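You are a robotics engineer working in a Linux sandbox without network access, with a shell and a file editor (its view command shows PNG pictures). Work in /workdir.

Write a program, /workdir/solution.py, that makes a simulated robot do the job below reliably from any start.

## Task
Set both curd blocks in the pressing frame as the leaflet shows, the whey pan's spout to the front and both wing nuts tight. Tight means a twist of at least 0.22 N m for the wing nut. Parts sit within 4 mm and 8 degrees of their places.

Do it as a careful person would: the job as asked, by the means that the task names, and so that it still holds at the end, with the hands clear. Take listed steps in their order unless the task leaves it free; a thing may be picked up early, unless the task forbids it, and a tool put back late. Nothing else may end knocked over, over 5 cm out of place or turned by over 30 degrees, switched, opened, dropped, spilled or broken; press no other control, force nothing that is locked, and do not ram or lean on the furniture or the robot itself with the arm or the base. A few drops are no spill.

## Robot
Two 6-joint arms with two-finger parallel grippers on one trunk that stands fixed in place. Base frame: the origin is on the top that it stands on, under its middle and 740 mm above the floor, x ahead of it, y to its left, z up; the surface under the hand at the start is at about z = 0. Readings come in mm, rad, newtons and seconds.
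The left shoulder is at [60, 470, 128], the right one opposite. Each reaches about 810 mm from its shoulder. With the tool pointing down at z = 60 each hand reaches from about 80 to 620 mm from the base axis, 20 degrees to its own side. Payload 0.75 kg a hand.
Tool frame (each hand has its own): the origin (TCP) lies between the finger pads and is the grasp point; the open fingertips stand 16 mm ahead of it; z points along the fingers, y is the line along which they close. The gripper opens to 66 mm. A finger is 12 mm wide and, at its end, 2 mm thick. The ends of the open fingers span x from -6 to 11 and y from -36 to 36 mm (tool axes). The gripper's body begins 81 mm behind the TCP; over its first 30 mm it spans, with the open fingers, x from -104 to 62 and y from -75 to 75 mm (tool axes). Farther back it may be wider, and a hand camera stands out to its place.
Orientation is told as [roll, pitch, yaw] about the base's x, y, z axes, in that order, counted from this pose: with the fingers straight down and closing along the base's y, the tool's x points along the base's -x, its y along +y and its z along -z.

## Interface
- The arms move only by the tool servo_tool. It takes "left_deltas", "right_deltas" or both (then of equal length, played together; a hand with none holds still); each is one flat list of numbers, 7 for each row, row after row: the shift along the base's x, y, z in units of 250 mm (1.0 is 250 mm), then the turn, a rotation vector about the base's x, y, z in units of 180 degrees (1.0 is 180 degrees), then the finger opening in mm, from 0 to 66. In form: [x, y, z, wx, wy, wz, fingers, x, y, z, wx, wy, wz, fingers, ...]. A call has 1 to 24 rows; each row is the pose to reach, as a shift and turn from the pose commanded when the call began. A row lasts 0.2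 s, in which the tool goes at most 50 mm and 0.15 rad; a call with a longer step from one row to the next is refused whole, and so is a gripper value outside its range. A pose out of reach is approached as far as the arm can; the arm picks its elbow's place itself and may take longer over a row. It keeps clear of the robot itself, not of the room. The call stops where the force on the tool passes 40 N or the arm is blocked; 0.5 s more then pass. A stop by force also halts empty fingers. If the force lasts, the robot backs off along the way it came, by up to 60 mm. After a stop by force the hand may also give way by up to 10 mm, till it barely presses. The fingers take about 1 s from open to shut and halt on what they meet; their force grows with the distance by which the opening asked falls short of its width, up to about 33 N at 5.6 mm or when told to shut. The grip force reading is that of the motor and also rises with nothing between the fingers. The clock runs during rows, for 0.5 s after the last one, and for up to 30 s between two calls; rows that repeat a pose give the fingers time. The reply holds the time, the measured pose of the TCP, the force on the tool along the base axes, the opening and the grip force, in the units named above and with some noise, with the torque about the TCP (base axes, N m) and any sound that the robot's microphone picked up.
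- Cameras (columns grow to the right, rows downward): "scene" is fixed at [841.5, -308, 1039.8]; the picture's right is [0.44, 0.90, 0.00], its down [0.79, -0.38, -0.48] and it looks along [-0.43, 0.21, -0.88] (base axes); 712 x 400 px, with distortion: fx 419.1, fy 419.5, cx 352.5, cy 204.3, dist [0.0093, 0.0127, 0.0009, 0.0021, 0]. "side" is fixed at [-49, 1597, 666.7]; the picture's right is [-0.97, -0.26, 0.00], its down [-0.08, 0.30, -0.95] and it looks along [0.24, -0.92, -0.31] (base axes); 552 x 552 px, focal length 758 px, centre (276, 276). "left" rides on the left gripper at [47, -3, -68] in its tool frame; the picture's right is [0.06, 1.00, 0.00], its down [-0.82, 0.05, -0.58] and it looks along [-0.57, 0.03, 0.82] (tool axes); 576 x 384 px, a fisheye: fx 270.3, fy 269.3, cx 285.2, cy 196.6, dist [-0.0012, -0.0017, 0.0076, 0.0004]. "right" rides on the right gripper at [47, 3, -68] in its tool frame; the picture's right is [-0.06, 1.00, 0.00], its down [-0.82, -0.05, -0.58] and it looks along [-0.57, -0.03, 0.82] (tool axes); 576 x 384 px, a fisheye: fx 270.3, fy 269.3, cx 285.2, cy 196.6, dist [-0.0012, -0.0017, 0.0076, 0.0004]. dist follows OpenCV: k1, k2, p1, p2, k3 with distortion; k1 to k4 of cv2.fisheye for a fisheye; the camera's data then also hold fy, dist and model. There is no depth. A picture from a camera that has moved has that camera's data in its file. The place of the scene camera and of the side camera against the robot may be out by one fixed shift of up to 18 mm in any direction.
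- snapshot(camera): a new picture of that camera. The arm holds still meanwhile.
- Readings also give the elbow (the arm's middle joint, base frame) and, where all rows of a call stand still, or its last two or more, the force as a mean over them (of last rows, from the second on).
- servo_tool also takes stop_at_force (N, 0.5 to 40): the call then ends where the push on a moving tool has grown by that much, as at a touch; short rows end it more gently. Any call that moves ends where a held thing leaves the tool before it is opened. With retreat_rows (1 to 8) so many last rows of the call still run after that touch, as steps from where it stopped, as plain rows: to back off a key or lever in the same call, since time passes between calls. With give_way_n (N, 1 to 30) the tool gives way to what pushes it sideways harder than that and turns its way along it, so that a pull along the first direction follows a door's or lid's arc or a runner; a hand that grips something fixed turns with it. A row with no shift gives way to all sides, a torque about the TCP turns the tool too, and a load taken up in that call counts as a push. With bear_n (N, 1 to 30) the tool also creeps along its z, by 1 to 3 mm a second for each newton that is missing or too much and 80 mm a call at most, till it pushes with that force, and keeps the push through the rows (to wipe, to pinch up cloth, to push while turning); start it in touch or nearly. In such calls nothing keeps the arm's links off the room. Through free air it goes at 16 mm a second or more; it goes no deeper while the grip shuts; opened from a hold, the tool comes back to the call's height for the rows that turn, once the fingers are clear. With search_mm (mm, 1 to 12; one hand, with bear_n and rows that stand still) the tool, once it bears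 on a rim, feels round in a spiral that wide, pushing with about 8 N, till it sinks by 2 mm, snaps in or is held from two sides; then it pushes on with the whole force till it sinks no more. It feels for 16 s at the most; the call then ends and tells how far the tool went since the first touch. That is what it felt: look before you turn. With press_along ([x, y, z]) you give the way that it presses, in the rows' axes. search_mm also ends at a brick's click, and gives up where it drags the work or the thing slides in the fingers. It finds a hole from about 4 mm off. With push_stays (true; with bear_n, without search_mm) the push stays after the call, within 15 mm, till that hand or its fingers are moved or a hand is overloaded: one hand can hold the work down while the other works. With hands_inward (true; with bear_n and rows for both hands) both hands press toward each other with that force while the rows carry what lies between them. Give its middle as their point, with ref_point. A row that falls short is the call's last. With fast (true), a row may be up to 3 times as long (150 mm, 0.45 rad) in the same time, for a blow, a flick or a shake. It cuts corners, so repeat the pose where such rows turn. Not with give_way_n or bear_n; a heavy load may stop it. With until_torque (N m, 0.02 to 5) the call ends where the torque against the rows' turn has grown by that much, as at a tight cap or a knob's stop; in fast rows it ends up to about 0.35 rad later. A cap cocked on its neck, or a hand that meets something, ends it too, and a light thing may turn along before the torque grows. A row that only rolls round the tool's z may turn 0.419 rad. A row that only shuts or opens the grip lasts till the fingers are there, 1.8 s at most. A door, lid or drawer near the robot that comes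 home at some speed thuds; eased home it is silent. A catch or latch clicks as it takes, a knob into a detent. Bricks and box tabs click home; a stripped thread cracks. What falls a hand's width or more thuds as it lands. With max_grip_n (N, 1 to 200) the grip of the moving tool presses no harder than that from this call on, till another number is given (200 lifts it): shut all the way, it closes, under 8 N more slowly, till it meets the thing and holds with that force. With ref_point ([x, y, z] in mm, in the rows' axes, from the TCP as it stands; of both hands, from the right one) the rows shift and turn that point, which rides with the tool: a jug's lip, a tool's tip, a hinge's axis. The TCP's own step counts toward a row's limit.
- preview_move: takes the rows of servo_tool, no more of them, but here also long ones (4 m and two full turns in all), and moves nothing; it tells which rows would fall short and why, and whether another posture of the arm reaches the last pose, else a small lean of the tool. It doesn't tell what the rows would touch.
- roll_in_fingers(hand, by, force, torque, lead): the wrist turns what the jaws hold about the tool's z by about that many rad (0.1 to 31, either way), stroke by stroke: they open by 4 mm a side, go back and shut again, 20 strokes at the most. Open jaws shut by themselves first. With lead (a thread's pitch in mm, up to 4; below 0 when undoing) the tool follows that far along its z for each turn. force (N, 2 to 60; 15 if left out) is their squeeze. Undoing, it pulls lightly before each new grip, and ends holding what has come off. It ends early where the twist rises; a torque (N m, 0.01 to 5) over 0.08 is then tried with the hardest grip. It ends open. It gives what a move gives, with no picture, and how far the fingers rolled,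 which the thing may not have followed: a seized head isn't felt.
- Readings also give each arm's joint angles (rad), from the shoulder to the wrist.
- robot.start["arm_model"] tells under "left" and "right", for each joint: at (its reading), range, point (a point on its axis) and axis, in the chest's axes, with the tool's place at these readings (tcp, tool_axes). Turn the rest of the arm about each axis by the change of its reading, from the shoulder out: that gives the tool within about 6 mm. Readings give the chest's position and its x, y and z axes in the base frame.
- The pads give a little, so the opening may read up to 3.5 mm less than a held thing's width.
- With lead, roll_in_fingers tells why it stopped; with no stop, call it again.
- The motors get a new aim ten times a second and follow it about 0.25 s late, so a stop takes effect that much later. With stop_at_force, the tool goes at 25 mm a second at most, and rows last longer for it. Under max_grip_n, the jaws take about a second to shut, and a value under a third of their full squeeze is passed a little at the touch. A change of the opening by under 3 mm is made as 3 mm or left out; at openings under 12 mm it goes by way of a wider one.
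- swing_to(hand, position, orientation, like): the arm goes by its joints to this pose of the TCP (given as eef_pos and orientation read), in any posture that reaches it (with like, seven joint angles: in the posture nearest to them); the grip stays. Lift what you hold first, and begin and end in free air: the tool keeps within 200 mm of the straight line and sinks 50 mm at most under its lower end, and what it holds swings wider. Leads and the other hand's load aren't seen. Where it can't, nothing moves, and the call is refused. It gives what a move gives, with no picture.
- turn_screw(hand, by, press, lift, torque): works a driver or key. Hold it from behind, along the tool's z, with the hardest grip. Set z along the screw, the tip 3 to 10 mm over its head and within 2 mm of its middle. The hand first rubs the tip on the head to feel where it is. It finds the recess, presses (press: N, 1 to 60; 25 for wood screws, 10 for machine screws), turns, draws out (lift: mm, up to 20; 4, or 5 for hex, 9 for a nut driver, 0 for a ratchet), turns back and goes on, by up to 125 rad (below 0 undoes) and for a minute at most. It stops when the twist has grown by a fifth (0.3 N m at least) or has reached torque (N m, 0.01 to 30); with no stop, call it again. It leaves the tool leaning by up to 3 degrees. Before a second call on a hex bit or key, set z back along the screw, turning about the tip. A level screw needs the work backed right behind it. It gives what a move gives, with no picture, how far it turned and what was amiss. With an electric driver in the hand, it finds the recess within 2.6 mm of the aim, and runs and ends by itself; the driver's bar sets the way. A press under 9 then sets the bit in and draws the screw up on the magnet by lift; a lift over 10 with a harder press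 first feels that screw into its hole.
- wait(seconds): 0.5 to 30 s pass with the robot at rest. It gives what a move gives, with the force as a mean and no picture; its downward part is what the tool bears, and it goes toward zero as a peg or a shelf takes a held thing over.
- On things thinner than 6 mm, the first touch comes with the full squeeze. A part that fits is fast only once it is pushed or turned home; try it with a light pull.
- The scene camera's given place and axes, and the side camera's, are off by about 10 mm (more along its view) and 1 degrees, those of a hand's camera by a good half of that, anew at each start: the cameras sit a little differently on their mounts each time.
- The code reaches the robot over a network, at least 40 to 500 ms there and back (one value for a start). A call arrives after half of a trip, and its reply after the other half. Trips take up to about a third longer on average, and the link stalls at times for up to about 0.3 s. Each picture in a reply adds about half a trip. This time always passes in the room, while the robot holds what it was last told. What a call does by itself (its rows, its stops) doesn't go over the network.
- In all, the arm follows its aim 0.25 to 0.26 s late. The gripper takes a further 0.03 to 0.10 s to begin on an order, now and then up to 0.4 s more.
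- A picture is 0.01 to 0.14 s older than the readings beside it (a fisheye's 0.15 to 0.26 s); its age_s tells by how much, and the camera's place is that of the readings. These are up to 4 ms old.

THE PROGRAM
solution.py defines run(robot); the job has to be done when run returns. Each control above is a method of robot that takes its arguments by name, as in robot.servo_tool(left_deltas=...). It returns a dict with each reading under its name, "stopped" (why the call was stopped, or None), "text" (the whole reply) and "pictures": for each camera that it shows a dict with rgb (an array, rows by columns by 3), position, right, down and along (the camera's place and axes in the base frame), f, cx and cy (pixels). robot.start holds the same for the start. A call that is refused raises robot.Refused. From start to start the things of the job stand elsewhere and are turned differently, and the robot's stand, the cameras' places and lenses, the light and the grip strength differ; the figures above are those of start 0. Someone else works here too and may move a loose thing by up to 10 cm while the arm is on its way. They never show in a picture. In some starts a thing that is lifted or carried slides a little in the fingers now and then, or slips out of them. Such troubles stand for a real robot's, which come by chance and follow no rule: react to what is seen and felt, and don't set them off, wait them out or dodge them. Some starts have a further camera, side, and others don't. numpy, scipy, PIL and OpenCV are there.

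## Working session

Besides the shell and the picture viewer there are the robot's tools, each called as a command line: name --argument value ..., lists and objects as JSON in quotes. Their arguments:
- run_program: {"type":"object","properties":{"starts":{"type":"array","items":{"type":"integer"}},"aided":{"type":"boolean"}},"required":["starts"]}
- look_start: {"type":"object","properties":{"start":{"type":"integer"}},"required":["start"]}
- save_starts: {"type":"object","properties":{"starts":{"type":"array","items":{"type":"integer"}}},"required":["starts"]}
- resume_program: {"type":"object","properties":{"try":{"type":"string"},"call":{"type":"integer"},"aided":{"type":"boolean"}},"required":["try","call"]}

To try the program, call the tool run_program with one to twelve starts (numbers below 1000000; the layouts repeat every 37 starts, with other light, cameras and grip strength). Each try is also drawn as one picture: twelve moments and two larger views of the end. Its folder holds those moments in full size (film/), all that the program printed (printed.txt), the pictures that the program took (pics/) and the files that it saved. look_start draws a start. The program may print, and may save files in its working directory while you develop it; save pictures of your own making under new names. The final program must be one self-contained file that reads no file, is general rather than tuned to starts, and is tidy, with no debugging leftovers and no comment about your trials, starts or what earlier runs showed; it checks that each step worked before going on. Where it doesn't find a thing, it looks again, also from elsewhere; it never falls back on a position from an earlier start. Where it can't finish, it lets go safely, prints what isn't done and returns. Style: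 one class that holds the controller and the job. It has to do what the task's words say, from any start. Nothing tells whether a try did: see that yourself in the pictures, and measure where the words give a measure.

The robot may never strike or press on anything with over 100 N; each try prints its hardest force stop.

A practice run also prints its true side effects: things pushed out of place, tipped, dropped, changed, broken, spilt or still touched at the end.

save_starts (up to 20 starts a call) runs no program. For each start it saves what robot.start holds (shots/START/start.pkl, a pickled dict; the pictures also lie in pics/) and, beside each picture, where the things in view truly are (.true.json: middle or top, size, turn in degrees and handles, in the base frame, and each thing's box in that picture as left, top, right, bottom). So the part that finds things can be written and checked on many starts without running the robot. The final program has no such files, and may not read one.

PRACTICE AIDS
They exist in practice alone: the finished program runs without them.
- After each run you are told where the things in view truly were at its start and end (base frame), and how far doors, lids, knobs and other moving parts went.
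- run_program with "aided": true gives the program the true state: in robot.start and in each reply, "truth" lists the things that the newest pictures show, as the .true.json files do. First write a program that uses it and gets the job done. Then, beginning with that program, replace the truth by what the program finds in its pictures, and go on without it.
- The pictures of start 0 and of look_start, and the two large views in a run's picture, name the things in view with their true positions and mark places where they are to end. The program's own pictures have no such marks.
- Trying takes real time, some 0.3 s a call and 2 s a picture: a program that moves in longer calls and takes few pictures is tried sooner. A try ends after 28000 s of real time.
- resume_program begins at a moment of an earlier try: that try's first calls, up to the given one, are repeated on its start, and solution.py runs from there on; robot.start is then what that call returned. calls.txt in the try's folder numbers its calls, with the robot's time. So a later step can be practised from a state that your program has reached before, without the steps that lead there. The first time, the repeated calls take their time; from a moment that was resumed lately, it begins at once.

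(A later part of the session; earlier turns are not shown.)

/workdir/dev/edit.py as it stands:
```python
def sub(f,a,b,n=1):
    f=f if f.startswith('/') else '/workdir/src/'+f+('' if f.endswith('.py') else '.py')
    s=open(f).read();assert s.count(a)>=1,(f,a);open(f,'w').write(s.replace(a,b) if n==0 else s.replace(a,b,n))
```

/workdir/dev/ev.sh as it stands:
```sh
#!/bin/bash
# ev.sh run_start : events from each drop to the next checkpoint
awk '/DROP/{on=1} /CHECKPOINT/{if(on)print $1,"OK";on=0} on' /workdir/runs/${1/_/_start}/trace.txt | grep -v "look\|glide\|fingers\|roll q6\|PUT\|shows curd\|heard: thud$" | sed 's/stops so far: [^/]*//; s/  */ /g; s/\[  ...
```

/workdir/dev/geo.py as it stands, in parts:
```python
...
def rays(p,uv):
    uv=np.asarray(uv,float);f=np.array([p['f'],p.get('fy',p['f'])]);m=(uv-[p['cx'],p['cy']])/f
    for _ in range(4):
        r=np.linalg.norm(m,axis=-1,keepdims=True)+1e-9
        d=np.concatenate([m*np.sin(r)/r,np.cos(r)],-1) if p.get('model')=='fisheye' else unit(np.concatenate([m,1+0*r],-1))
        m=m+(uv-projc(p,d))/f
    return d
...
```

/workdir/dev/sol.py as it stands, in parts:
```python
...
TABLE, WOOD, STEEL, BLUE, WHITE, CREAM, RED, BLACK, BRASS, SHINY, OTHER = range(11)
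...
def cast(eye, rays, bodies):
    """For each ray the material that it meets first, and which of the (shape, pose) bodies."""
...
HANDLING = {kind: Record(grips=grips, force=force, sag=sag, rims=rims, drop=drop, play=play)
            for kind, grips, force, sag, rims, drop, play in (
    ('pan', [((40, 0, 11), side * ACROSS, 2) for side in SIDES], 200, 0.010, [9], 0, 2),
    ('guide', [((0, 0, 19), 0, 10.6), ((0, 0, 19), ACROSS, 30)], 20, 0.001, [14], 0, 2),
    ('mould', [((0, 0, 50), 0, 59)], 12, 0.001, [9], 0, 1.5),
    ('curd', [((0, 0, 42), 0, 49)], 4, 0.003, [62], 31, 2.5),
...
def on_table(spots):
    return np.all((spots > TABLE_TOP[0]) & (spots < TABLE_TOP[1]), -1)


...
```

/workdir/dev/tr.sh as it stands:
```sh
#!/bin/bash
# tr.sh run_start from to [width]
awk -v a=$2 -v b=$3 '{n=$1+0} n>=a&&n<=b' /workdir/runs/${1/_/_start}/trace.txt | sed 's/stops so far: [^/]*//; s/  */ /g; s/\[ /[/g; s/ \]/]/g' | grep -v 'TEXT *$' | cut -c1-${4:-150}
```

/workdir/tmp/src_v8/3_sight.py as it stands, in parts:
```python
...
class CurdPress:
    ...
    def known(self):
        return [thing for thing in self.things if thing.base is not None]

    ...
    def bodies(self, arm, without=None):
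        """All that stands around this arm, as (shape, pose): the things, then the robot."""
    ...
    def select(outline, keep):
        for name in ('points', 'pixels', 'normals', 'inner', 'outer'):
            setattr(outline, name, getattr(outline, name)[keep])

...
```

run_program --starts '[5,11,14,17,6,10,19,23,27,35]'

```text
start 5: the program ran to its end; ended at 2403 s after 1029 calls; force stops 0; side effects: none; picture: runs/049_start5/film.png
truly, at the start (base frame, mm): whey pan middle [327.0, 351.0, 9.0], turned -95.0 degrees; mould guide middle [196.0, 129.0, 15.0], turned 158.0 degrees; baby mould middle [454.0, -424.0, 33.0], turned -2.0 degrees; curd block middle [362.0, -148.0, 23.0], turned -106.0 degrees; mould follower middle [467.0, -141.0, 18.0], turned -72.0 degrees; press spring middle [280.0, -236.0, 20.0], turned 17.0 degrees; spring pad middle [165.0, 367.0, 9.0], turned -180.0 degrees; baby mould middle [127.0, -346.0, 33.0], turned 64.0 degrees; curd block middle [377.0, -268.0, 23.0], turned -65.0 degrees; mould follower middle [653.0, -245.0, 18.0], turned 99.0 degrees; press spring middle [670.0, -167.0, 20.0], turned -133.0 degrees; spring pad middle [305.0, 522.0, 9.0], turned -135.0 degrees; pressing bar middle [508.0, 296.0, 9.0], turned -103.0 degrees; wing nut middle [231.0, -35.0, 13.0], turned 131.0 degrees; wing nut middle [277.0, -140.0, 13.0], turned 82.0 degrees
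truly, at the end (base frame, mm): whey pan middle [354.0, 61.0, 29.0], turned -90.0 degrees; mould guide middle [370.0, 60.0, 39.0], turned -89.0 degrees; baby mould middle [370.0, 109.0, 57.0], turned -35.0 degrees; curd block middle [370.0, 11.0, 51.0], turned -88.0 degrees; mould follower middle [371.0, 13.0, 92.0], turned -107.0 degrees; press spring middle [370.0, 13.0, 106.0], turned -118.0 degrees; spring pad middle [369.0, 109.0, 127.0], turned 165.0 degrees; baby mould middle [370.0, 13.0, 57.0], turned -130.0 degrees; curd block middle [369.0, 111.0, 51.0], turned 34.0 degrees; mould follower middle [370.0, 109.0, 92.0], turned 131.0 degrees; press spring middle [370.0, 109.0, 106.0], turned -75.0 degrees; spring pad middle [370.0, 13.0, 127.0], turned -113.0 degrees; pressing bar middle [370.0, 60.0, 146.0], turned -90.0 degrees; wing nut middle [370.0, 168.0, 167.0], turned -80.0 degrees; wing nut middle [370.0, -48.0, 167.0], turned 152.0 degrees
calls 1029 cpu 148 15 2

start 11: the program ran to its end; ended at 1657 s after 905 calls; force stops 0; side effects: none; picture: runs/049_start11/film.png
truly, at the start (base frame, mm): whey pan middle [235.0, 253.0, 9.0], turned -88.0 degrees; mould guide middle [374.0, 296.0, 15.0], turned -91.0 degrees; baby mould middle [445.0, 20.0, 33.0], turned -172.0 degrees; curd block middle [419.0, -232.0, 23.0], turned -79.0 degrees; mould follower middle [448.0, -112.0, 18.0], turned -103.0 degrees; press spring middle [363.0, -468.0, 20.0], turned 160.0 degrees; spring pad middle [263.0, 387.0, 9.0], turned -97.0 degrees; baby mould middle [423.0, -311.0, 33.0], turned 0.0 degrees; curd block middle [310.0, -337.0, 23.0], turned -58.0 degrees; mould follower middle [126.0, -341.0, 18.0], turned 158.0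 degrees; press spring middle [474.0, -377.0, 20.0], turned 46.0 degrees; spring pad middle [228.0, -21.0, 9.0], turned -179.0 degrees; pressing bar middle [454.0, 285.0, 9.0], turned -91.0 degrees; wing nut middle [176.0, -90.0, 13.0], turned -111.0 degrees; wing nut middle [112.0, -240.0, 13.0], turned -77.0 degrees; leaflet middle [620.0, -54.0, 133.0], turned -90.0 degrees
truly, at the end (base frame, mm): whey pan middle [303.0, 10.0, 29.0], turned -90.0 degrees; mould guide middle [320.0, 10.0, 39.0], turned -89.0 degrees; baby mould middle [319.0, 57.0, 57.0], turned -88.0 degrees; curd block middle [319.0, -40.0, 51.0], turned -79.0 degrees; mould follower middle [320.0, -38.0, 92.0], turned -88.0 degrees; press spring middle [320.0, -38.0, 106.0], turned 139.0 degrees; spring pad middle [319.0, 59.0, 127.0], turned -116.0 degrees; baby mould middle [320.0, -39.0, 57.0], turned 32.0 degrees; curd block middle [319.0, 59.0, 51.0], turned 174.0 degrees; mould follower middle [320.0, 58.0, 92.0], turned -36.0 degrees; press spring middle [320.0, 58.0, 106.0], turned -158.0 degrees; spring pad middle [320.0, -39.0, 127.0], turned -133.0 degrees; pressing bar middle [321.0, 11.0, 146.0], turned -90.0 degrees; wing nut middle [320.0, 118.0, 167.0], turned -88.0 degrees; wing nut middle [320.0, -98.0, 167.0], turned 19.0 degrees
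calls 905 cpu 143 15 2

start 14: the program ran to its end; ended at 1694 s after 870 calls; force stops 0; side effects: none; picture: runs/049_start14/film.png
truly, at the start (base frame, mm): whey pan middle [254.0, 132.0, 9.0], turned -114.0 degrees; mould guide middle [413.0, 384.0, 15.0], turned -106.0 degrees; baby mould middle [260.0, -160.0, 33.0], turned 11.0 degrees; curd block middle [323.0, -275.0, 23.0], turned -120.0 degrees; mould follower middle [367.0, -466.0, 18.0], turned -122.0 degrees; press spring middle [219.0, -413.0, 20.0], turned -83.0 degrees; spring pad middle [138.0, 345.0, 9.0], turned 40.0 degrees; baby mould middle [489.0, -131.0, 33.0], turned -100.0 degrees; curd block middle [421.0, -290.0, 23.0], turned -97.0 degrees; mould follower middle [43.0, -244.0, 18.0], turned 64.0 degrees; press spring middle [288.0, -427.0, 20.0], turned -134.0 degrees; spring pad middle [597.0, 152.0, 9.0], turned 109.0 degrees; pressing bar middle [534.0, 176.0, 9.0], turned -90.0 degrees; wing nut middle [169.0, -173.0, 13.0], turned -125.0 degrees; wing nut middle [305.0, -352.0, 13.0], turned -70.0 degrees; leaflet middle [677.0, -99.0, 133.0], turned -92.0 degrees
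truly, at the end (base frame, mm): whey pan middle [353.0, -40.0, 29.0], turned -90.0 degrees; mould guide middle [370.0, -41.0, 39.0], turned 90.0 degrees; baby mould middle [370.0, -88.0, 57.0], turned -73.0 degrees; curd block middle [371.0, 6.0, 51.0], turned -90.0 degrees; mould follower middle [370.0, -88.0, 92.0], turned -78.0 degrees; press spring middle [370.0, 8.0, 106.0], turned 158.0 degrees; spring pad middle [371.0, -89.0, 127.0], turned 116.0 degrees; baby mould middle [370.0, 7.0, 57.0], turned -65.0 degrees; curd block middle [371.0, -89.0, 51.0], turned -58.0 degrees; mould follower middle [371.0, 7.0, 92.0], turned 34.0 degrees; press spring middle [370.0, -88.0, 106.0], turned -133.0 degrees; spring pad middle [371.0, 9.0, 127.0], turned 68.0 degrees; pressing bar middle [370.0, -39.0, 146.0], turned -90.0 degrees; wing nut middle [370.0, -148.0, 167.0], turned 2.0 degrees; wing nut middle [370.0, 68.0, 167.0], turned 92.0 degrees
calls 870 cpu 123 15 2

start 17: the program ran to its end; ended at 1656 s after 894 calls; force stops 0; side effects: none; picture: runs/049_start17/film.png
truly, at the start (base frame, mm): whey pan middle [265.0, 364.0, 9.0], turned -94.0 degrees; mould guide middle [500.0, -25.0, 15.0], turned -70.0 degrees; baby mould middle [493.0, -177.0, 33.0], turned -135.0 degrees; curd block middle [336.0, -171.0, 23.0], turned 179.0 degrees; mould follower middle [134.0, 13.0, 18.0], turned -93.0 degrees; press spring middle [263.0, -204.0, 20.0], turned 80.0 degrees; spring pad middle [297.0, 207.0, 9.0], turned 99.0 degrees; baby mould middle [402.0, -354.0, 33.0], turned -152.0 degrees; curd block middle [310.0, -263.0, 23.0], turned -96.0 degrees; mould follower middle [175.0, -283.0, 18.0], turned -144.0 degrees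; press spring middle [522.0, -270.0, 20.0], turned 123.0 degrees; spring pad middle [403.0, 218.0, 9.0], turned -78.0 degrees; pressing bar middle [628.0, 389.0, 9.0], turned -105.0 degrees; wing nut middle [267.0, -46.0, 13.0], turned -96.0 degrees; wing nut middle [179.0, -135.0, 13.0], turned -69.0 degrees
truly, at the end (base frame, mm): whey pan middle [353.0, 59.0, 29.0], turned -90.0 degrees; mould guide middle [369.0, 60.0, 39.0], turned 90.0 degrees; baby mould middle [369.0, 12.0, 57.0], turned -175.0 degrees; curd block middle [370.0, 109.0, 51.0], turned -124.0 degrees; mould follower middle [371.0, 107.0, 92.0], turned -92.0 degrees; press spring middle [370.0, 108.0, 106.0], turned -70.0 degrees; spring pad middle [370.0, 109.0, 127.0], turned 111.0 degrees; baby mould middle [370.0, 107.0, 57.0], turned -155.0 degrees; curd block middle [370.0, 14.0, 51.0], turned -86.0 degrees; mould follower middle [370.0, 12.0, 92.0], turned 145.0 degrees; press spring middle [370.0, 12.0, 106.0], turned 89.0 degrees; spring pad middle [369.0, 12.0, 127.0], turned -65.0 degrees; pressing bar middle [370.0, 60.0, 146.0], turned 90.0 degrees; wing nut middle [370.0, 168.0, 167.0], turned 101.0 degrees; wing nut middle [370.0, -48.0, 167.0], turned 17.0 degrees
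calls 894 cpu 123 15 2

start 6: the program ran to its end; ended at 826 s after 316 calls; force stops 0; side effects: none; picture: runs/049_start6/film.png
truly, at the start (base frame, mm): whey pan middle [263.0, 233.0, 9.0], turned -103.0 degrees; mould guide middle [492.0, -102.0, 15.0], turned 63.0 degrees; baby mould middle [343.0, -263.0, 33.0], turned 11.0 degrees; curd block middle [452.0, -251.0, 23.0], turned -64.0 degrees; mould follower middle [560.0, -339.0, 18.0], turned 105.0 degrees; press spring middle [223.0, -127.0, 20.0], turned 146.0 degrees; spring pad middle [264.0, 79.0, 9.0], turned 82.0 degrees; baby mould middle [428.0, -447.0, 33.0], turned -87.0 degrees; curd block middle [451.0, -346.0, 23.0], turned 161.0 degrees; mould follower middle [245.0, -432.0, 18.0], turned -161.0 degrees; press spring middle [669.0, -325.0, 20.0], turned 118.0 degrees; spring pad middle [530.0, 241.0, 9.0], turned 95.0 degrees; pressing bar middle [361.0, 435.0, 9.0], turned -1.0 degrees; wing nut middle [161.0, -134.0, 13.0], turned -128.0 degrees; wing nut middle [143.0, -302.0, 13.0], turned -70.0 degrees
truly, at the end (base frame, mm): 
Not done, as the mould does not go into its seat. Not in place: bar, mould, mould, curd, curd, follower, follower, spring, spring, pad, pad, nut, nut. Wing nuts not tight: 2.
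calls 316 cpu 142 2 0

start 10: the program ran to its end; ended at 2018 s after 1037 calls; force stops 0; side effects: none; picture: runs/049_start10/film.png
truly, at the start (base frame, mm): whey pan middle [283.0, 262.0, 9.0], turned -88.0 degrees; mould guide middle [419.0, 198.0, 15.0], turned -79.0 degrees; baby mould middle [482.0, -236.0, 33.0], turned -17.0 degrees; curd block middle [479.0, -146.0, 23.0], turned 0.0 degrees; mould follower middle [467.0, -31.0, 18.0], turned 7.0 degrees; press spring middle [246.0, -204.0, 20.0], turned -1.0 degrees; spring pad middle [441.0, 345.0, 9.0], turned 135.0 degrees; baby mould middle [588.0, -362.0, 33.0], turned 24.0 degrees; curd block middle [449.0, -395.0, 23.0], turned -107.0 degrees; mould follower middle [129.0, -78.0, 18.0], turned -69.0 degrees; press spring middle [186.0, -490.0, 20.0], turned -56.0 degrees; spring pad middle [99.0, 272.0, 9.0], turned -103.0 degrees; pressing bar middle [534.0, 243.0, 9.0], turned 95.0 degrees; wing nut middle [379.0, -238.0, 13.0], turned -125.0 degrees; wing nut middle [160.0, -227.0, 13.0], turned -61.0 degrees
truly, at the end (base frame, mm): whey pan middle [353.0, -41.0, 29.0], turned -90.0 degrees; mould guide middle [370.0, -40.0, 39.0], turned 90.0 degrees; baby mould middle [369.0, 9.0, 57.0], turned -18.0 degrees; curd block middle [368.0, -88.0, 51.0], turned 3.0 degrees; mould follower middle [370.0, -87.0, 92.0], turned -69.0 degrees; press spring middle [368.0, 9.0, 106.0], turned 13.0 degrees; spring pad middle [368.0, 9.0, 127.0], turned 120.0 degrees; baby mould middle [370.0, -88.0, 57.0], turned 177.0 degrees; curd block middle [371.0, 9.0, 51.0], turned 145.0 degrees; mould follower middle [370.0, 9.0, 92.0], turned 16.0 degrees; press spring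 middle [370.0, -88.0, 106.0], turned -159.0 degrees; spring pad middle [369.0, -89.0, 127.0], turned 135.0 degrees; pressing bar middle [370.0, -41.0, 146.0], turned 90.0 degrees; wing nut middle [370.0, 68.0, 167.0], turned 93.0 degrees; wing nut middle [370.0, -148.0, 167.0], turned 7.0 degrees
calls 1037 cpu 143 15 2

start 19: the program ran to its end; ended at 2194 s after 1014 calls; force stops 0; side effects: none; picture: runs/049_start19/film.png
truly, at the start (base frame, mm): whey pan middle [260.0, 296.0, 9.0], turned -101.0 degrees; mould guide middle [443.0, 234.0, 15.0], turned -65.0 degrees; baby mould middle [520.0, -255.0, 33.0], turned 115.0 degrees; curd block middle [394.0, -198.0, 23.0], turned -60.0 degrees; mould follower middle [244.0, 43.0, 18.0], turned -92.0 degrees; press spring middle [216.0, -347.0, 20.0], turned 70.0 degrees; spring pad middle [282.0, 488.0, 9.0], turned 94.0 degrees; baby mould middle [691.0, -349.0, 33.0], turned 17.0 degrees; curd block middle [418.0, -342.0, 23.0], turned -92.0 degrees; mould follower middle [289.0, -379.0, 18.0], turned -177.0 degrees; press spring middle [628.0, -278.0, 20.0], turned 67.0 degrees; spring pad middle [444.0, 471.0, 9.0], turned 142.0 degrees; pressing bar middle [551.0, 279.0, 9.0], turned -90.0 degrees; wing nut middle [175.0, -140.0, 13.0], turned 22.0 degrees; wing nut middle [240.0, -232.0, 13.0], turned -91.0 degrees; leaflet middle [683.0, 34.0, 133.0], turned -91.0 degrees
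truly, at the end (base frame, mm): whey pan middle [354.0, 9.0, 29.0], turned -90.0 degrees; mould guide middle [370.0, 9.0, 39.0], turned -90.0 degrees; baby mould middle [369.0, -39.0, 57.0], turned 12.0 degrees; curd block middle [370.0, -38.0, 51.0], turned -37.0 degrees; mould follower middle [370.0, 58.0, 92.0], turned -77.0 degrees; press spring middle [370.0, -40.0, 106.0], turned -36.0 degrees; spring pad middle [369.0, -40.0, 127.0], turned 20.0 degrees; baby mould middle [370.0, 58.0, 57.0], turned 94.0 degrees; curd block middle [369.0, 57.0, 51.0], turned 118.0 degrees; mould follower middle [370.0, -39.0, 92.0], turned 73.0 degrees; press spring middle [370.0, 58.0, 106.0], turned -105.0 degrees; spring pad middle [370.0, 59.0, 127.0], turned 83.0 degrees; pressing bar middle [370.0, 10.0, 146.0], turned -90.0 degrees; wing nut middle [370.0, 118.0, 167.0], turned -85.0 degrees; wing nut middle [370.0, -98.0, 167.0], turned 13.0 degrees
truly, parts that move: cal button of the acidity meter slides from 0 (shut) to 2 (open) mm: -0 at the start, -0 to -0 on the way, -0 at the end
calls 1014 cpu 179 15 2

start 23: the program ran to its end; ended at 1727 s after 932 calls; force stops 0; side effects: none; picture: runs/049_start23/film.png
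truly, at the start (base frame, mm): whey pan middle [286.0, 217.0, 9.0], turned -90.0 degrees; mould guide middle [405.0, 245.0, 15.0], turned -88.0 degrees; baby mould middle [488.0, -236.0, 33.0], turned -167.0 degrees; curd block middle [370.0, -256.0, 23.0], turned -47.0 degrees; mould follower middle [238.0, -545.0, 18.0], turned -179.0 degrees; press spring middle [122.0, -235.0, 20.0], turned -8.0 degrees; spring pad middle [234.0, 355.0, 9.0], turned 73.0 degrees; baby mould middle [476.0, -106.0, 33.0], turned 152.0 degrees; curd block middle [345.0, -390.0, 23.0], turned 87.0 degrees; mould follower middle [553.0, -350.0, 18.0], turned 70.0 degrees; press spring middle [591.0, -420.0, 20.0], turned 23.0 degrees; spring pad middle [185.0, 193.0, 9.0], turned -105.0 degrees; pressing bar middle [511.0, 144.0, 9.0], turned -89.0 degrees; wing nut middle [207.0, -137.0, 13.0], turned -67.0 degrees; wing nut middle [234.0, -333.0, 13.0], turned -72.0 degrees
truly, at the end (base frame, mm): whey pan middle [353.0, -40.0, 29.0], turned -90.0 degrees; mould guide middle [370.0, -40.0, 39.0], turned 90.0 degrees; baby mould middle [370.0, 9.0, 57.0], turned -134.0 degrees; curd block middle [371.0, 10.0, 51.0], turned 18.0 degrees; mould follower middle [370.0, 9.0, 92.0], turned -29.0 degrees; press spring middle [371.0, 9.0, 106.0], turned -24.0 degrees; spring pad middle [371.0, -89.0, 127.0], turned 46.0 degrees; baby mould middle [369.0, -87.0, 57.0], turned -87.0 degrees; curd block middle [371.0, -87.0, 51.0], turned 139.0 degrees; mould follower middle [370.0, -87.0, 92.0], turned 111.0 degrees; press spring middle [371.0, -88.0, 106.0], turned 100.0 degrees; spring pad middle [370.0, 9.0, 127.0], turned -119.0 degrees; pressing bar middle [370.0, -40.0, 146.0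], turned -90.0 degrees; wing nut middle [370.0, -148.0, 167.0], turned 10.0 degrees; wing nut middle [370.0, 68.0, 167.0], turned 89.0 degrees
calls 932 cpu 145 15 2

start 27: the program ran to its end; ended at 1735 s after 872 calls; force stops 0; side effects: none; picture: runs/049_start27/film.png
truly, at the start (base frame, mm): whey pan middle [161.0, 162.0, 9.0], turned -78.0 degrees; mould guide middle [321.0, 186.0, 15.0], turned -110.0 degrees; baby mould middle [657.0, -380.0, 33.0], turned 60.0 degrees; curd block middle [332.0, -239.0, 23.0], turned -75.0 degrees; mould follower middle [244.0, -320.0, 18.0], turned 2.0 degrees; press spring middle [349.0, -330.0, 20.0], turned -114.0 degrees; spring pad middle [466.0, 448.0, 9.0], turned -15.0 degrees; baby mould middle [436.0, -487.0, 33.0], turned -127.0 degrees; curd block middle [454.0, -347.0, 23.0], turned 43.0 degrees; mould follower middle [225.0, -418.0, 18.0], turned 155.0 degrees; press spring middle [452.0, -220.0, 20.0], turned -160.0 degrees; spring pad middle [364.0, 364.0, 9.0], turned -63.0 degrees; pressing bar middle [515.0, 254.0, 9.0], turned -87.0 degrees; wing nut middle [239.0, -195.0, 13.0], turned -58.0 degrees; wing nut middle [136.0, -294.0, 13.0], turned -106.0 degrees; leaflet middle [675.0, -69.0, 133.0], turned -88.0 degrees
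truly, at the end (base frame, mm): whey pan middle [353.0, -40.0, 29.0], turned -90.0 degrees; mould guide middle [370.0, -40.0, 39.0], turned 90.0 degrees; baby mould middle [370.0, -88.0, 57.0], turned -104.0 degrees; curd block middle [369.0, -89.0, 51.0], turned -57.0 degrees; mould follower middle [369.0, 7.0, 92.0], turned 17.0 degrees; press spring middle [371.0, -88.0, 106.0], turned -85.0 degrees; spring pad middle [370.0, 9.0, 127.0], turned -47.0 degrees; baby mould middle [370.0, 7.0, 57.0], turned -69.0 degrees; curd block middle [371.0, 8.0, 51.0], turned -58.0 degrees; mould follower middle [370.0, -88.0, 92.0], turned -180.0 degrees; press spring middle [370.0, 8.0, 106.0], turned -143.0 degrees; spring pad middle [370.0, -88.0, 127.0], turned 87.0 degrees; pressing bar middle [371.0, -40.0, 146.0], turned 90.0 degrees; wing nut middle [370.0, 68.0, 167.0], turned 86.0 degrees; wing nut middle [370.0, -148.0, 167.0], turned 9.0 degrees
calls 872 cpu 113 15 2

start 35: the program ran to its end; ended at 1987 s after 917 calls; force stops 0; side effects: none; picture: runs/049_start35/film.png
truly, at the start (base frame, mm): whey pan middle [301.0, 256.0, 9.0], turned -79.0 degrees; mould guide middle [439.0, 273.0, 15.0], turned -90.0 degrees; baby mould middle [498.0, -312.0, 33.0], turned -57.0 degrees; curd block middle [496.0, -133.0, 23.0], turned -21.0 degrees; mould follower middle [277.0, 42.0, 18.0], turned 95.0 degrees; press spring middle [250.0, -82.0, 20.0], turned -46.0 degrees; spring pad middle [332.0, 408.0, 9.0], turned -161.0 degrees; baby mould middle [339.0, -346.0, 33.0], turned 155.0 degrees; curd block middle [405.0, -225.0, 23.0], turned -85.0 degrees; mould follower middle [417.0, -496.0, 18.0], turned -24.0 degrees;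 press spring middle [287.0, -219.0, 20.0], turned -90.0 degrees; spring pad middle [150.0, 131.0, 9.0], turned -74.0 degrees; pressing bar middle [526.0, 84.0, 9.0], turned -87.0 degrees; wing nut middle [167.0, -218.0, 13.0], turned -59.0 degrees; wing nut middle [240.0, -385.0, 13.0], turned -66.0 degrees; leaflet middle [678.0, -69.0, 133.0], turned -90.0 degrees
truly, at the end (base frame, mm): whey pan middle [353.0, -41.0, 29.0], turned -90.0 degrees; mould guide middle [370.0, -40.0, 39.0], turned 90.0 degrees; baby mould middle [371.0, 8.0, 57.0], turned -25.0 degrees; curd block middle [369.0, -88.0, 51.0], turned 13.0 degrees; mould follower middle [370.0, 8.0, 92.0], turned 79.0 degrees; press spring middle [370.0, -88.0, 106.0], turned -160.0 degrees; spring pad middle [370.0, -88.0, 127.0], turned 138.0 degrees; baby mould middle [370.0, -88.0, 57.0], turned 155.0 degrees; curd block middle [371.0, 8.0, 51.0], turned -83.0 degrees; mould follower middle [371.0, -88.0, 92.0], turned -105.0 degrees; press spring middle [370.0, 8.0, 106.0], turned -117.0 degrees; spring pad middle [369.0, 8.0, 127.0], turned -103.0 degrees; pressing bar middle [370.0, -40.0, 146.0], turned -90.0 degrees; wing nut middle [370.0, -148.0, 167.0], turned 8.0 degrees; wing nut middle [370.0, 68.0, 167.0], turned 91.0 degrees
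calls 917 cpu 127 15 2
```

```bash
cd /workdir/dev; ./ev.sh 049_6 130 | head -70; grep -c DROP /workdir/runs/049_*/trace.txt
```

```text
37 DROP pan [291 227 153]
37 LOST pan [291 227 153]
42 refound pan [274 231 0] -> [292 228 -0] lean 0
42 TAKE pan left tilt 16 cost 3 lean 0 to 0 [292 228 -0]
65 OK
77 DROP guide [503 -38 114]
77 LOST guide [503 -38 114]
80 refound guide [501 -40 0] -> [504 -65 -0] lean 0
80 TAKE guide right tilt 24 cost 1 lean 0 to 0 [504 -65 -0]
110 OK
120 DROP mould [483 -250 116]
120 LOST mould [483 -250 116]
127 refound mould [482 -250 0] -> [470 -587 29] lean 90
127 TAKE mould right tilt 16 cost 0 lean 0 to 0 [352 -265 0]
136 DROP mould [352 -265 160]
136 LOST mould [352 -265 160]
151 refound mould [352 -265 0] -> [180 -365 29] lean 90
151 TAKE mould right tilt 36 cost 0 relay lean 90 to 0 [470 -587 29]
154 take failed mould
156 TAKE mould right tilt 45 cost 1 relay lean 90 to 0 [470 -586 29]
160 take failed mould
163 TAKE mould right tilt 54 cost 1 relay lean 90 to 0 [469 -586 29]
187 LOST mould [141 -30 -0]
188 not seated mould
191 TAKE mould left tilt 0 cost 0 lean 0 to 0 [141 -30 -0]
 194 mouth end 66 lean 0 -0.01
 194 mouth end 0 lean 180 -0.01
194 take failed mould
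194 TAKE mould left tilt 117 cost 1 relay lean 180 to 90 [141 -31 65]
199 take failed mould
203 TAKE mould left tilt 117 cost 1 relay lean 180 to 90 [141 -31 65]
209 take failed mould
213 TAKE mould right tilt 117 cost 1 relay lean 180 to 90 [141 -31 65]
218 take failed mould
221 TAKE mould left tilt 126 cost 1 relay lean 180 to 90 [141 -31 65]
227 take failed mould
231 TAKE mould right tilt 117 cost 1 relay lean 180 to 90 [141 -31 65]
236 take failed mould
239 TAKE mould right tilt 126 cost 1 relay lean 180 to 90 [141 -31 65]
244 take failed mould
247 TAKE mould right tilt 117 cost 2 relay lean 180 to 90 [140 -30 65]
252 take failed mould
255 TAKE mould right tilt 117 cost 2 relay lean 180 to 90 [140 -30 65]
260 take failed mould
263 TAKE mould right tilt 126 cost 2 relay lean 180 to 90 [141 -30 65]
268 take failed mould
271 TAKE mould left tilt 117 cost 2 relay lean 180 to 90 [140 -30 65]
277 take failed mould
281 TAKE mould left tilt 126 cost 2 relay lean 180 to 90 [141 -31 65]
287 take failed mould
291 TAKE mould left tilt 117 cost 2 relay lean 180 to 90 [140 -30 65]
297 take failed mould
301 TAKE mould right tilt 117 cost 2 relay lean 180 to 90 [141 -31 65]
306 take failed mould
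309 TAKE mould right tilt 126 cost 2 relay lean 180 to 90 [141 -31 65]
314 take failed mould
316 OK
/workdir/runs/049_start10/trace.txt:9
/workdir/runs/049_start11/trace.txt:6
/workdir/runs/049_start14/trace.txt:4
/workdir/runs/049_start17/trace.txt:8
/workdir/runs/049_start19/trace.txt:7
/workdir/runs/049_start23/trace.txt:6
/workdir/runs/049_start27/trace.txt:6
/workdir/runs/049_start35/trace.txt:7
/workdir/runs/049_start5/trace.txt:10
/workdir/runs/049_start6/trace.txt:4
```

View /workdir/runs/049_start6/film.png

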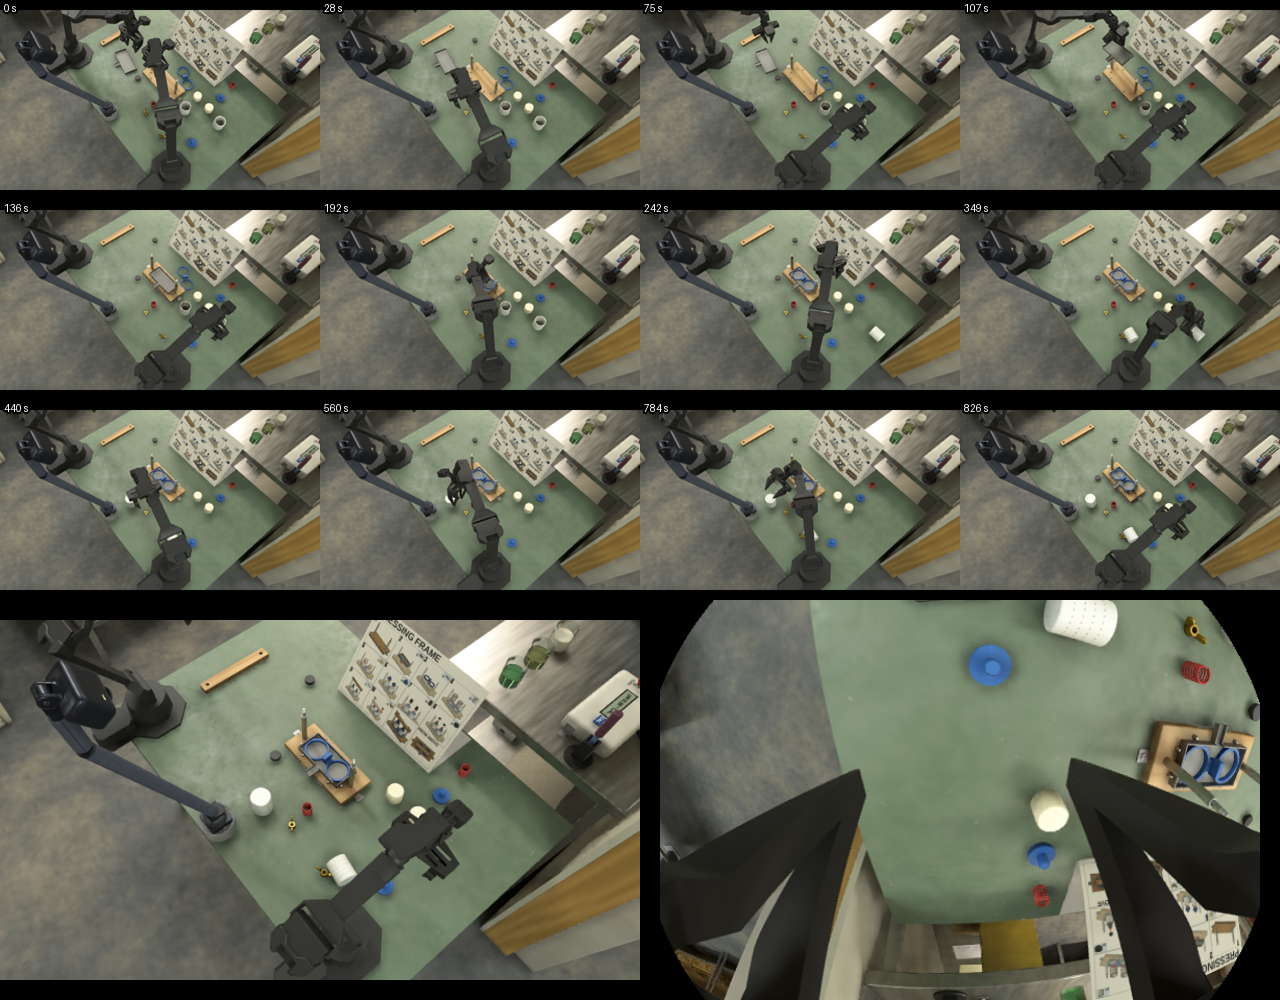

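```bash
cd /workdir/dev; ./tr.sh 049_6 150 222 200 | cut -c1-190; python look.py 049_6 153 159 165 167 196 198 206 208 cols=4 s=0.7
```

```text
 151 look r mould sup 0.00 rel [-29.6 -271.4 -22.9] lean 0.2 yaw -0.8 | fr100 pa64 gu81 mo0 cu96 cu96 fo100 fo100 sp100 nu63
151 refound mould [352.6 -265.3 0.] -> [180.7 -365.5 29.5] lean 90
151 TAKE mould right tilt 36 cost 0.7 relay lean 90 to 0 [470.6 -587.2 29.5]
 154 look r mould sup 0.52 rel [269.4 -526.4 29.5] lean 90.0 yaw -86.6 | mo52
154 take failed mould
 156 look r mould sup 1.00 rel [270.1 -526.9 29.5] lean 90.0 yaw -86.7 | fr87 pa61 gu89 mo100 cu90 cu82 fo83
156 TAKE mould right tilt 45 cost 1.0 relay lean 90 to 0 [470.1 -586.9 29.5]
 158 look r mould sup 0.63 rel [269.2 -526.3 29.5] lean 90.0 yaw -86.7 | mo63
 160 look r mould sup 0.50 rel [269.4 -527. 29.5] lean 90.0 yaw -86.8 | mo50
160 take failed mould
 163 look r mould sup 1.00 rel [269.7 -526.9 29.5] lean 90.0 yaw -86.9 | fr85 pa76 gu88 mo100 cu92 cu82 fo86
163 TAKE mould right tilt 54 cost 1.3 relay lean 90 to 0 [469.7 -586.9 29.5]
 165 look r mould sup 1.00 rel [329.6 -556.6 29.5] lean 90.0 yaw -86.9 | mo100
 167 look r mould sup 1.00 rel [329.9 -556.3 29.5] lean 90.1 yaw -86.8 | mo100
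 168 glide err [-0. 1.3 -0.1] [-0.1 -0. -0.3] F [2.1 -0.2 1.3] w 66.0 
 169 glide err [-0.1 0.8 0.4] [-0.1 -0. -0.1] F [1.4 0.6 1.5] w 66.0 
 170 fingers 0 -> 57.5 F [2.8 2.3 5.5]
 171 glide err [0.9 -0.3 0.] [-0. -0.2 0.1] F [-1.8 -0.4 -4.3] w 57.5 
 172 look r mould sup 0.74 rel [331.5 -557. 58.8] lean 90.1 yaw -87.0 inhand [-0.3 -0.1 -1.3] [0.3 0.2 -0.4] | mo74
172 PUT [-21.4 18.4 -5.4 7.8]
 175 look r mould sup 0.39 rel [-22.7 -116.9 208.4] lean 0.7 yaw 13.7 inhand [-0.3 -0.1 -1.3] [0.3 0.2 -0.4] | mo39
 178 look r mould sup 0.65 rel [1.4 -0.6 15.5] lean 0.9 yaw 15.2 inhand [-0.3 -0.1 -0.6] [0.3 -0.2 -0.5] | mo65 nu92
 179 glide err [1.9 0.3 -0.3] [0.1 -0.6 -0.1] F [0.7 0.4 0.9] w 57.5 
 180 look r mould sup 0.56 rel [2.4 0.1 4.1] lean 0.7 yaw 14.9 inhand [-0.3 -0.1 -0.5] [0.3 -0.3 -0.4] | mo56 nu95
 181 glide err [1.1 -0.4 0.3] [0.1 -0.5 -0.2] F [2.1 2. 6.4] w 57.5 
 182 look r mould sup 0.60 rel [1.6 -0.1 0.] lean 0.6 yaw 14.8 inhand [-0.3 -0. -0.5] [0.2 -0.3 -0.3] | mo60 nu94
 183 fingers 66.0 -> 66.0 F [2.5 4.4 -0.3]
 184 glide err [0. -0.2 0.8] [0.5 -0.3 -0.1] F [-0.1 -0.4 -2.7] w 66.0 
 185 look r mould sup 0.58 rel [1.2 -0. 0.] lean 0.1 yaw 0.0 | mo58 nu94
 186 glide err [-0.3 0.1 -1.8] [0.1 0.1 -0.1] F [-0.6 -0.8 -3.9] w 66.0 
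 187 look r mould sup 0.63 rel [1.2 0. -0.1] lean 0.1 yaw 0.0 | mo63 nu91
187 LOST mould [141.2 -30. -0.1]
 188 look r mould sup 0.61 rel [1.4 -0.3 -0.] lean 0.0 yaw 0.0 | mo61 nu75
188 not seated mould
 191 look r mould sup 0.89 rel [1.2 -0.5 -0.] lean 0.0 yaw 0.0 | fr78 pa67 ba100 gu90 mo89 mo100 cu94 cu92 fo100 fo100 sp86 sp87 pa100 pa86 nu70 nu84
191 TAKE mould left tilt 0 cost 0.9 lean 0 to 0 [141.2 -30.5 -0.]
 194 mouth end 66.0 lean 0 -0.01
 194 look l mould sup 1.00 rel [-237.3 -35.2 43.3] lean 179.8 yaw -43.3 | fr68 pa74 gu94 mo100 mo94 fo97 pa89 nu98
 194 mouth end 0.0 lean 180 -0.01
194 take failed mould
194 TAKE mould left tilt 117 cost 1.2 relay lean 180 to 90 [141.4 -31.7 65.9]
 197 look l mould sup 0.00 rel [-36.4 19.9 -30.6] lean 90.0 yaw 45.8 | 
 199 look l mould sup 0.36 rel [-36.4 19.9 -30.6] lean 90.0 yaw 45.8 | mo36
199 take failed mould
 203 look r mould sup 0.96 rel [-36.4 20.2 -30.8] lean 90.0 yaw 45.9 | fr80 pa74 ba100 gu89 mo96 mo100 cu86 cu86 fo100 fo90 sp89 sp90 pa100 pa100 nu69 nu76
203 TAKE mould left tilt 117 cost 1.5 relay lean 180 to 90 [141.1 -31.6 65.9]
 207 look l mould sup 0.00 rel [-36.5 20.2 -30.7] lean 90.0 yaw 45.9 | 
 209 look l mould sup 0.35 rel [-36.5 20.2 -30.7] lean 90.0 yaw 45.9 | mo35
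209 take failed mould
 213 look r mould sup 0.87 rel [-36.4 20.3 -30.6] lean 90.0 yaw 45.9 | fr83 pa79 ba90 gu85 mo87 mo100 cu92 cu84 fo100 fo100 sp86 sp87 pa94 pa100 nu73 nu84
213 TAKE mould right tilt 117 cost 1.7 relay lean 180 to 90 [141.1 -31.5 65.9]
 216 look r mould sup 0.50 rel [-36.4 -63.3 12.9] lean 90.1 yaw -45.9 | mo50
 218 look r mould sup 0.33 rel [-36.4 -63.3 12.9] lean 90.1 yaw -45.9 | mo33
218 take failed mould
 221 look r mould sup 0.88 rel [-36.4 -64.1 14.4] lean 90.1 yaw -45.9 | fr84 pa81 ba90 gu87 mo88 mo100 cu88 cu96 fo100 fo88 sp86 sp87 pa100 pa100 nu73 nu86
221 TAKE mould left tilt 126 cost 1.8 relay lean 180 to 90 [141. -31.3 65.9]
```

View /workdir/tmp/look.png

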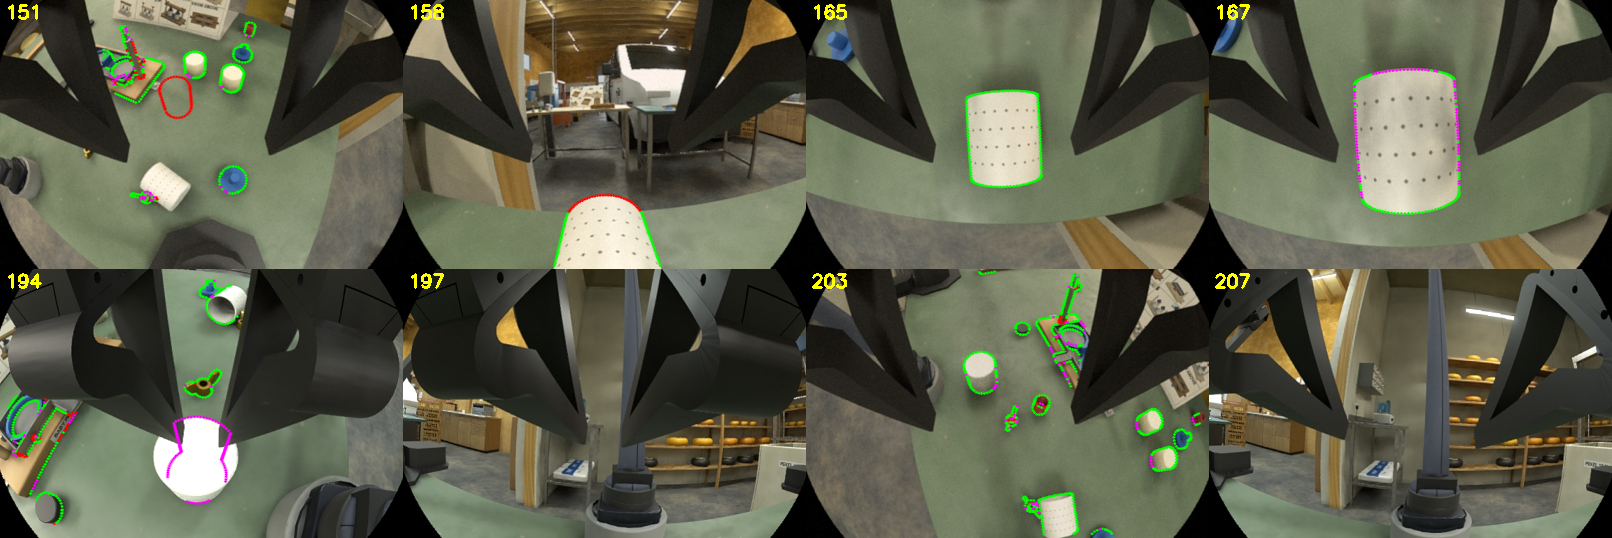

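```bash
cd /workdir/dev; python - <<'EOF'
from edit import sub
sub('3_sight','''        """The outlines that the items should show, each point with the materials beside it."""
''','''        """The outlines that the items should show, each point with the materials beside it.
        Where a loose part stands against the room beyond the table, its outline is left out."""
''')
sub('3_sight','''        materials, owners = (np.split(a.reshape(-1, 4), cuts)
                             for a in cast(camera[:3, 3], rays, self.bodies(shot.arm)))
        numbers = [id(thing) for thing in self.known()]
        for outline, material, owner in zip(result, materials, owners):
            outline.outer = material[:, 3]
            self.select(outline, (owner[:, 1] == numbers.index(id(outline.item)))
''','''        beyond = ~on_table(camera[:2, 3] + rays[:, :2] * camera[2, 3]
                           / np.maximum(-rays[:, 2:], 1e-6))
        columns = (np.split(column.reshape(-1, 4), cuts)
                   for column in (*cast(camera[:3, 3], rays, self.bodies(shot.arm)), beyond))
        numbers = [id(thing) for thing in self.known()]
        for outline, material, owner, far in zip(result, *columns):
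            thing, outline.outer = outline.item, material[:, 3]
            loose = thing.parent is None and thing.kind in HANDLING
            self.select(outline, (owner[:, 1] == numbers.index(id(thing)))
                        & ~(loose & far[:, 3] & (outline.outer == TABLE))
''')
EOF
cat > up3.py <<'EOF'
def upgrade(c):
    for t in c.things: t.failures=[]
EOF
python build.py rec ex5 up3 @049_start6:316; tail -3 /workdir/runs/049_start6/calls.txt; grep -n "cast(camera\[:3, 3\], rays" -B8 -A14 ../src/3_sight.py | sed -n 1,60p
```

```text
314 814.0 s snapshot
315 820.6 s servo_tool
316 825.9 s servo_tool
264-            result.append(outline)
265-        where = np.vstack([o.pixels[:, None] + o.normals[:, None] * [[-2.2], [-.8], [.8], [2.2]]
266-                           for o in result])
267-        rays = pixel_rays(shot.lens, where).reshape(-1, 3) @ camera[:3, :3].T
268-        cuts = np.cumsum([len(outline.points) for outline in result])[:-1]
269-        beyond = ~on_table(camera[:2, 3] + rays[:, :2] * camera[2, 3]
270-                           / np.maximum(-rays[:, 2:], 1e-6))
271-        columns = (np.split(column.reshape(-1, 4), cuts)
272:                   for column in (*cast(camera[:3, 3], rays, self.bodies(shot.arm)), beyond))
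273-        numbers = [id(thing) for thing in self.known()]
274-        for outline, material, owner, far in zip(result, *columns):
275-            thing, outline.outer = outline.item, material[:, 3]
276-            loose = thing.parent is None and thing.kind in HANDLING
277-            self.select(outline, (owner[:, 1] == numbers.index(id(thing)))
278-                        & ~(loose & far[:, 3] & (outline.outer == TABLE))
279-                        & (material[:, 0] == outline.inner) & (material[:, 1] == outline.inner)
280-                        & (material[:, 2] == outline.outer) & (outline.outer != outline.inner)
281-                        & ~np.isin([outline.inner, outline.outer], (WHITE, CREAM)).all(0))
282-        return [outline for outline in result if len(outline.points) >= 6]
283-
284-    def linearise(self, shot, outline):
285-        """The outline's pixels now, how they change with a relative twist, and its distances."""
286-        camera = self.pose_of(shot.arm.camera)
```

resume_program --try "049_start6" --call 316

```text
start 6: the program ran to its end; ended at 1189 s after 117 calls; force stops 0; side effects: none; picture: runs/050_start6/film.png
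truly, at the start (base frame, mm): whey pan middle [263.0, 233.0, 9.0], turned -103.0 degrees; mould guide middle [492.0, -102.0, 15.0], turned 63.0 degrees; baby mould middle [343.0, -263.0, 33.0], turned 11.0 degrees; curd block middle [452.0, -251.0, 23.0], turned -64.0 degrees; mould follower middle [560.0, -339.0, 18.0], turned 105.0 degrees; press spring middle [223.0, -127.0, 20.0], turned 146.0 degrees; spring pad middle [264.0, 79.0, 9.0], turned 82.0 degrees; baby mould middle [428.0, -447.0, 33.0], turned -87.0 degrees; curd block middle [451.0, -346.0, 23.0], turned 161.0 degrees; mould follower middle [245.0, -432.0, 18.0], turned -161.0 degrees; press spring middle [669.0, -325.0, 20.0], turned 118.0 degrees; spring pad middle [530.0, 241.0, 9.0], turned 95.0 degrees; pressing bar middle [361.0, 435.0, 9.0], turned -1.0 degrees; wing nut middle [161.0, -134.0, 13.0], turned -128.0 degrees; wing nut middle [143.0, -302.0, 13.0], turned -70.0 degrees
truly, at the end (base frame, mm): 
Not done, as the mould does not go into its seat. Not in place: bar, mould, mould, curd, curd, follower, follower, spring, spring, pad, pad, nut, nut. Wing nuts not tight: 2.
calls 433 cpu 80 2 0
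```

```bash
cd /workdir/dev; ./tr.sh 050_6 316 360 200 | cut -c1-170;  python look.py 050_6 319 321 327 329 cols=4 s=0.7
```

```text
316 CHECKPOINT mould
 318 look r | fr82 pa80 ba90 gu89 mo90 mo100 cu86 cu88 fo100 fo90 sp100 sp85 pa89 pa100 nu75 nu85
318 TAKE mould right tilt 117 cost 0.9 relay lean 180 to 90 [140.7 -30.3 65.9]
 321 look r mould sup 0.51 rel [-36.3 -63.2 13.] lean 90.4 yaw -46.0 | mo51
 323 look r mould sup 0.34 rel [-36.3 -63.2 13.] lean 90.4 yaw -46.0 | mo34
323 take failed mould
 326 look r mould sup 0.91 rel [-36.3 -63.8 14.2] lean 90.4 yaw -46.0 | fr79 pa84 ba91 gu90 mo91 mo100 cu94 cu96 fo100 fo90 sp100 sp86 pa100 pa86 nu72 nu82
326 TAKE mould left tilt 117 cost 1.0 relay lean 180 to 90 [141. -30.8 65.9]
 330 look l mould sup 0.00 rel [-36.5 20.8 -30.1] lean 90.4 yaw 46.0 | 
330 refound mould [141. -30.8 65.9] -> [-39.5 -340.8 29.5] lean 90
330 take failed mould
330 TAKE mould right tilt 45 cost 0.6 relay lean 90 to 0 [-39.5 -340.8 29.5]
 334 look r mould sup 0.00 rel [-209.5 -400.8 29.5] lean 90.0 yaw -88.7 | mo0 mo72 fo98 nu63
334 take failed mould
 336 look r mould sup 0.00 rel [-209.5 -400.8 29.5] lean 90.0 yaw -88.7 | fr94 pa66 gu78 mo0 mo100 cu74 fo90 nu71
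 338 look r mould sup 0.00 rel [-209.5 -400.8 29.5] lean 90.0 yaw -88.7 | fr94 pa74 ba100 gu88 mo0 mo100 cu92 cu100 fo100 fo92 sp100 pa100 pa100 nu66 nu70
 340 look r mould sup 0.00 rel [-209.5 -400.8 29.5] lean 90.0 yaw -88.7 | fr100 pa79 gu77 mo0 mo100 cu61 fo100 nu69
 342 look r mould sup 0.00 rel [-209.5 -400.8 29.5] lean 90.0 yaw -88.7 | fr91 pa76 ba83 gu84 mo0 mo100 cu96 cu86 fo100 fo96 sp100 pa100 pa100 nu82 nu81
342 refound mould [-39.5 -340.8 29.5] -> [-37.7 -179.6 29.5] lean 90
342 TAKE mould right tilt 36 cost 0.9 relay lean 90 to 0 [-37.7 -179.6 29.5]
 344 look r mould sup 0.00 rel [-237.8 -119.5 29.5] lean 90.0 yaw -3.7 | fr48 pa72 gu61 mo0 mo68 cu83 cu92 fo92 fo96 sp100 sp96 pa23 pa41 nu91 nu87
344 take failed mould
 347 look r mould sup 0.86 rel [-237.8 -111.3 29.5] lean 90.0 yaw 1.1 | fr100 pa74 gu76 mo86 mo100 cu67 fo100 nu67
347 TAKE mould right tilt 54 cost 1.2 relay lean 90 to 0 [-37.8 -171.3 29.5]
 349 look r mould sup 0.00 rel [-177.8 -141.3 29.5] lean 90.0 yaw 1.1 | mo0
349 take failed mould
 351 look r mould sup 0.82 rel [-178.1 -142.3 29.5] lean 90.0 yaw -1.5 | fr96 pa76 gu77 mo82 mo99 cu72 fo100 nu74
351 TAKE mould right tilt 45 cost 1.4 relay lean 90 to 0 [-38.1 -172.3 29.5]
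 354 look r mould sup 0.01 rel [-238.1 -112.3 29.5] lean 90.0 yaw -1.5 | fr76 pa84 ba25 gu59 mo1 mo68 cu93 cu100 fo86 sp96 nu81 nu73
354 take failed mould
 357 look r mould sup 0.86 rel [-238.4 -113.6 29.5] lean 90.0 yaw -3.8 | fr94 pa75 gu75 mo86 mo100 cu75 fo90 nu68
357 TAKE mould right tilt 63 cost 1.4 relay lean 90 to 0 [-38.4 -173.6 29.5]
 359 look r mould sup 0.24 rel [-208.4 -233.6 29.5] lean 90.0 yaw -3.8 | mo24
359 take failed mould
```

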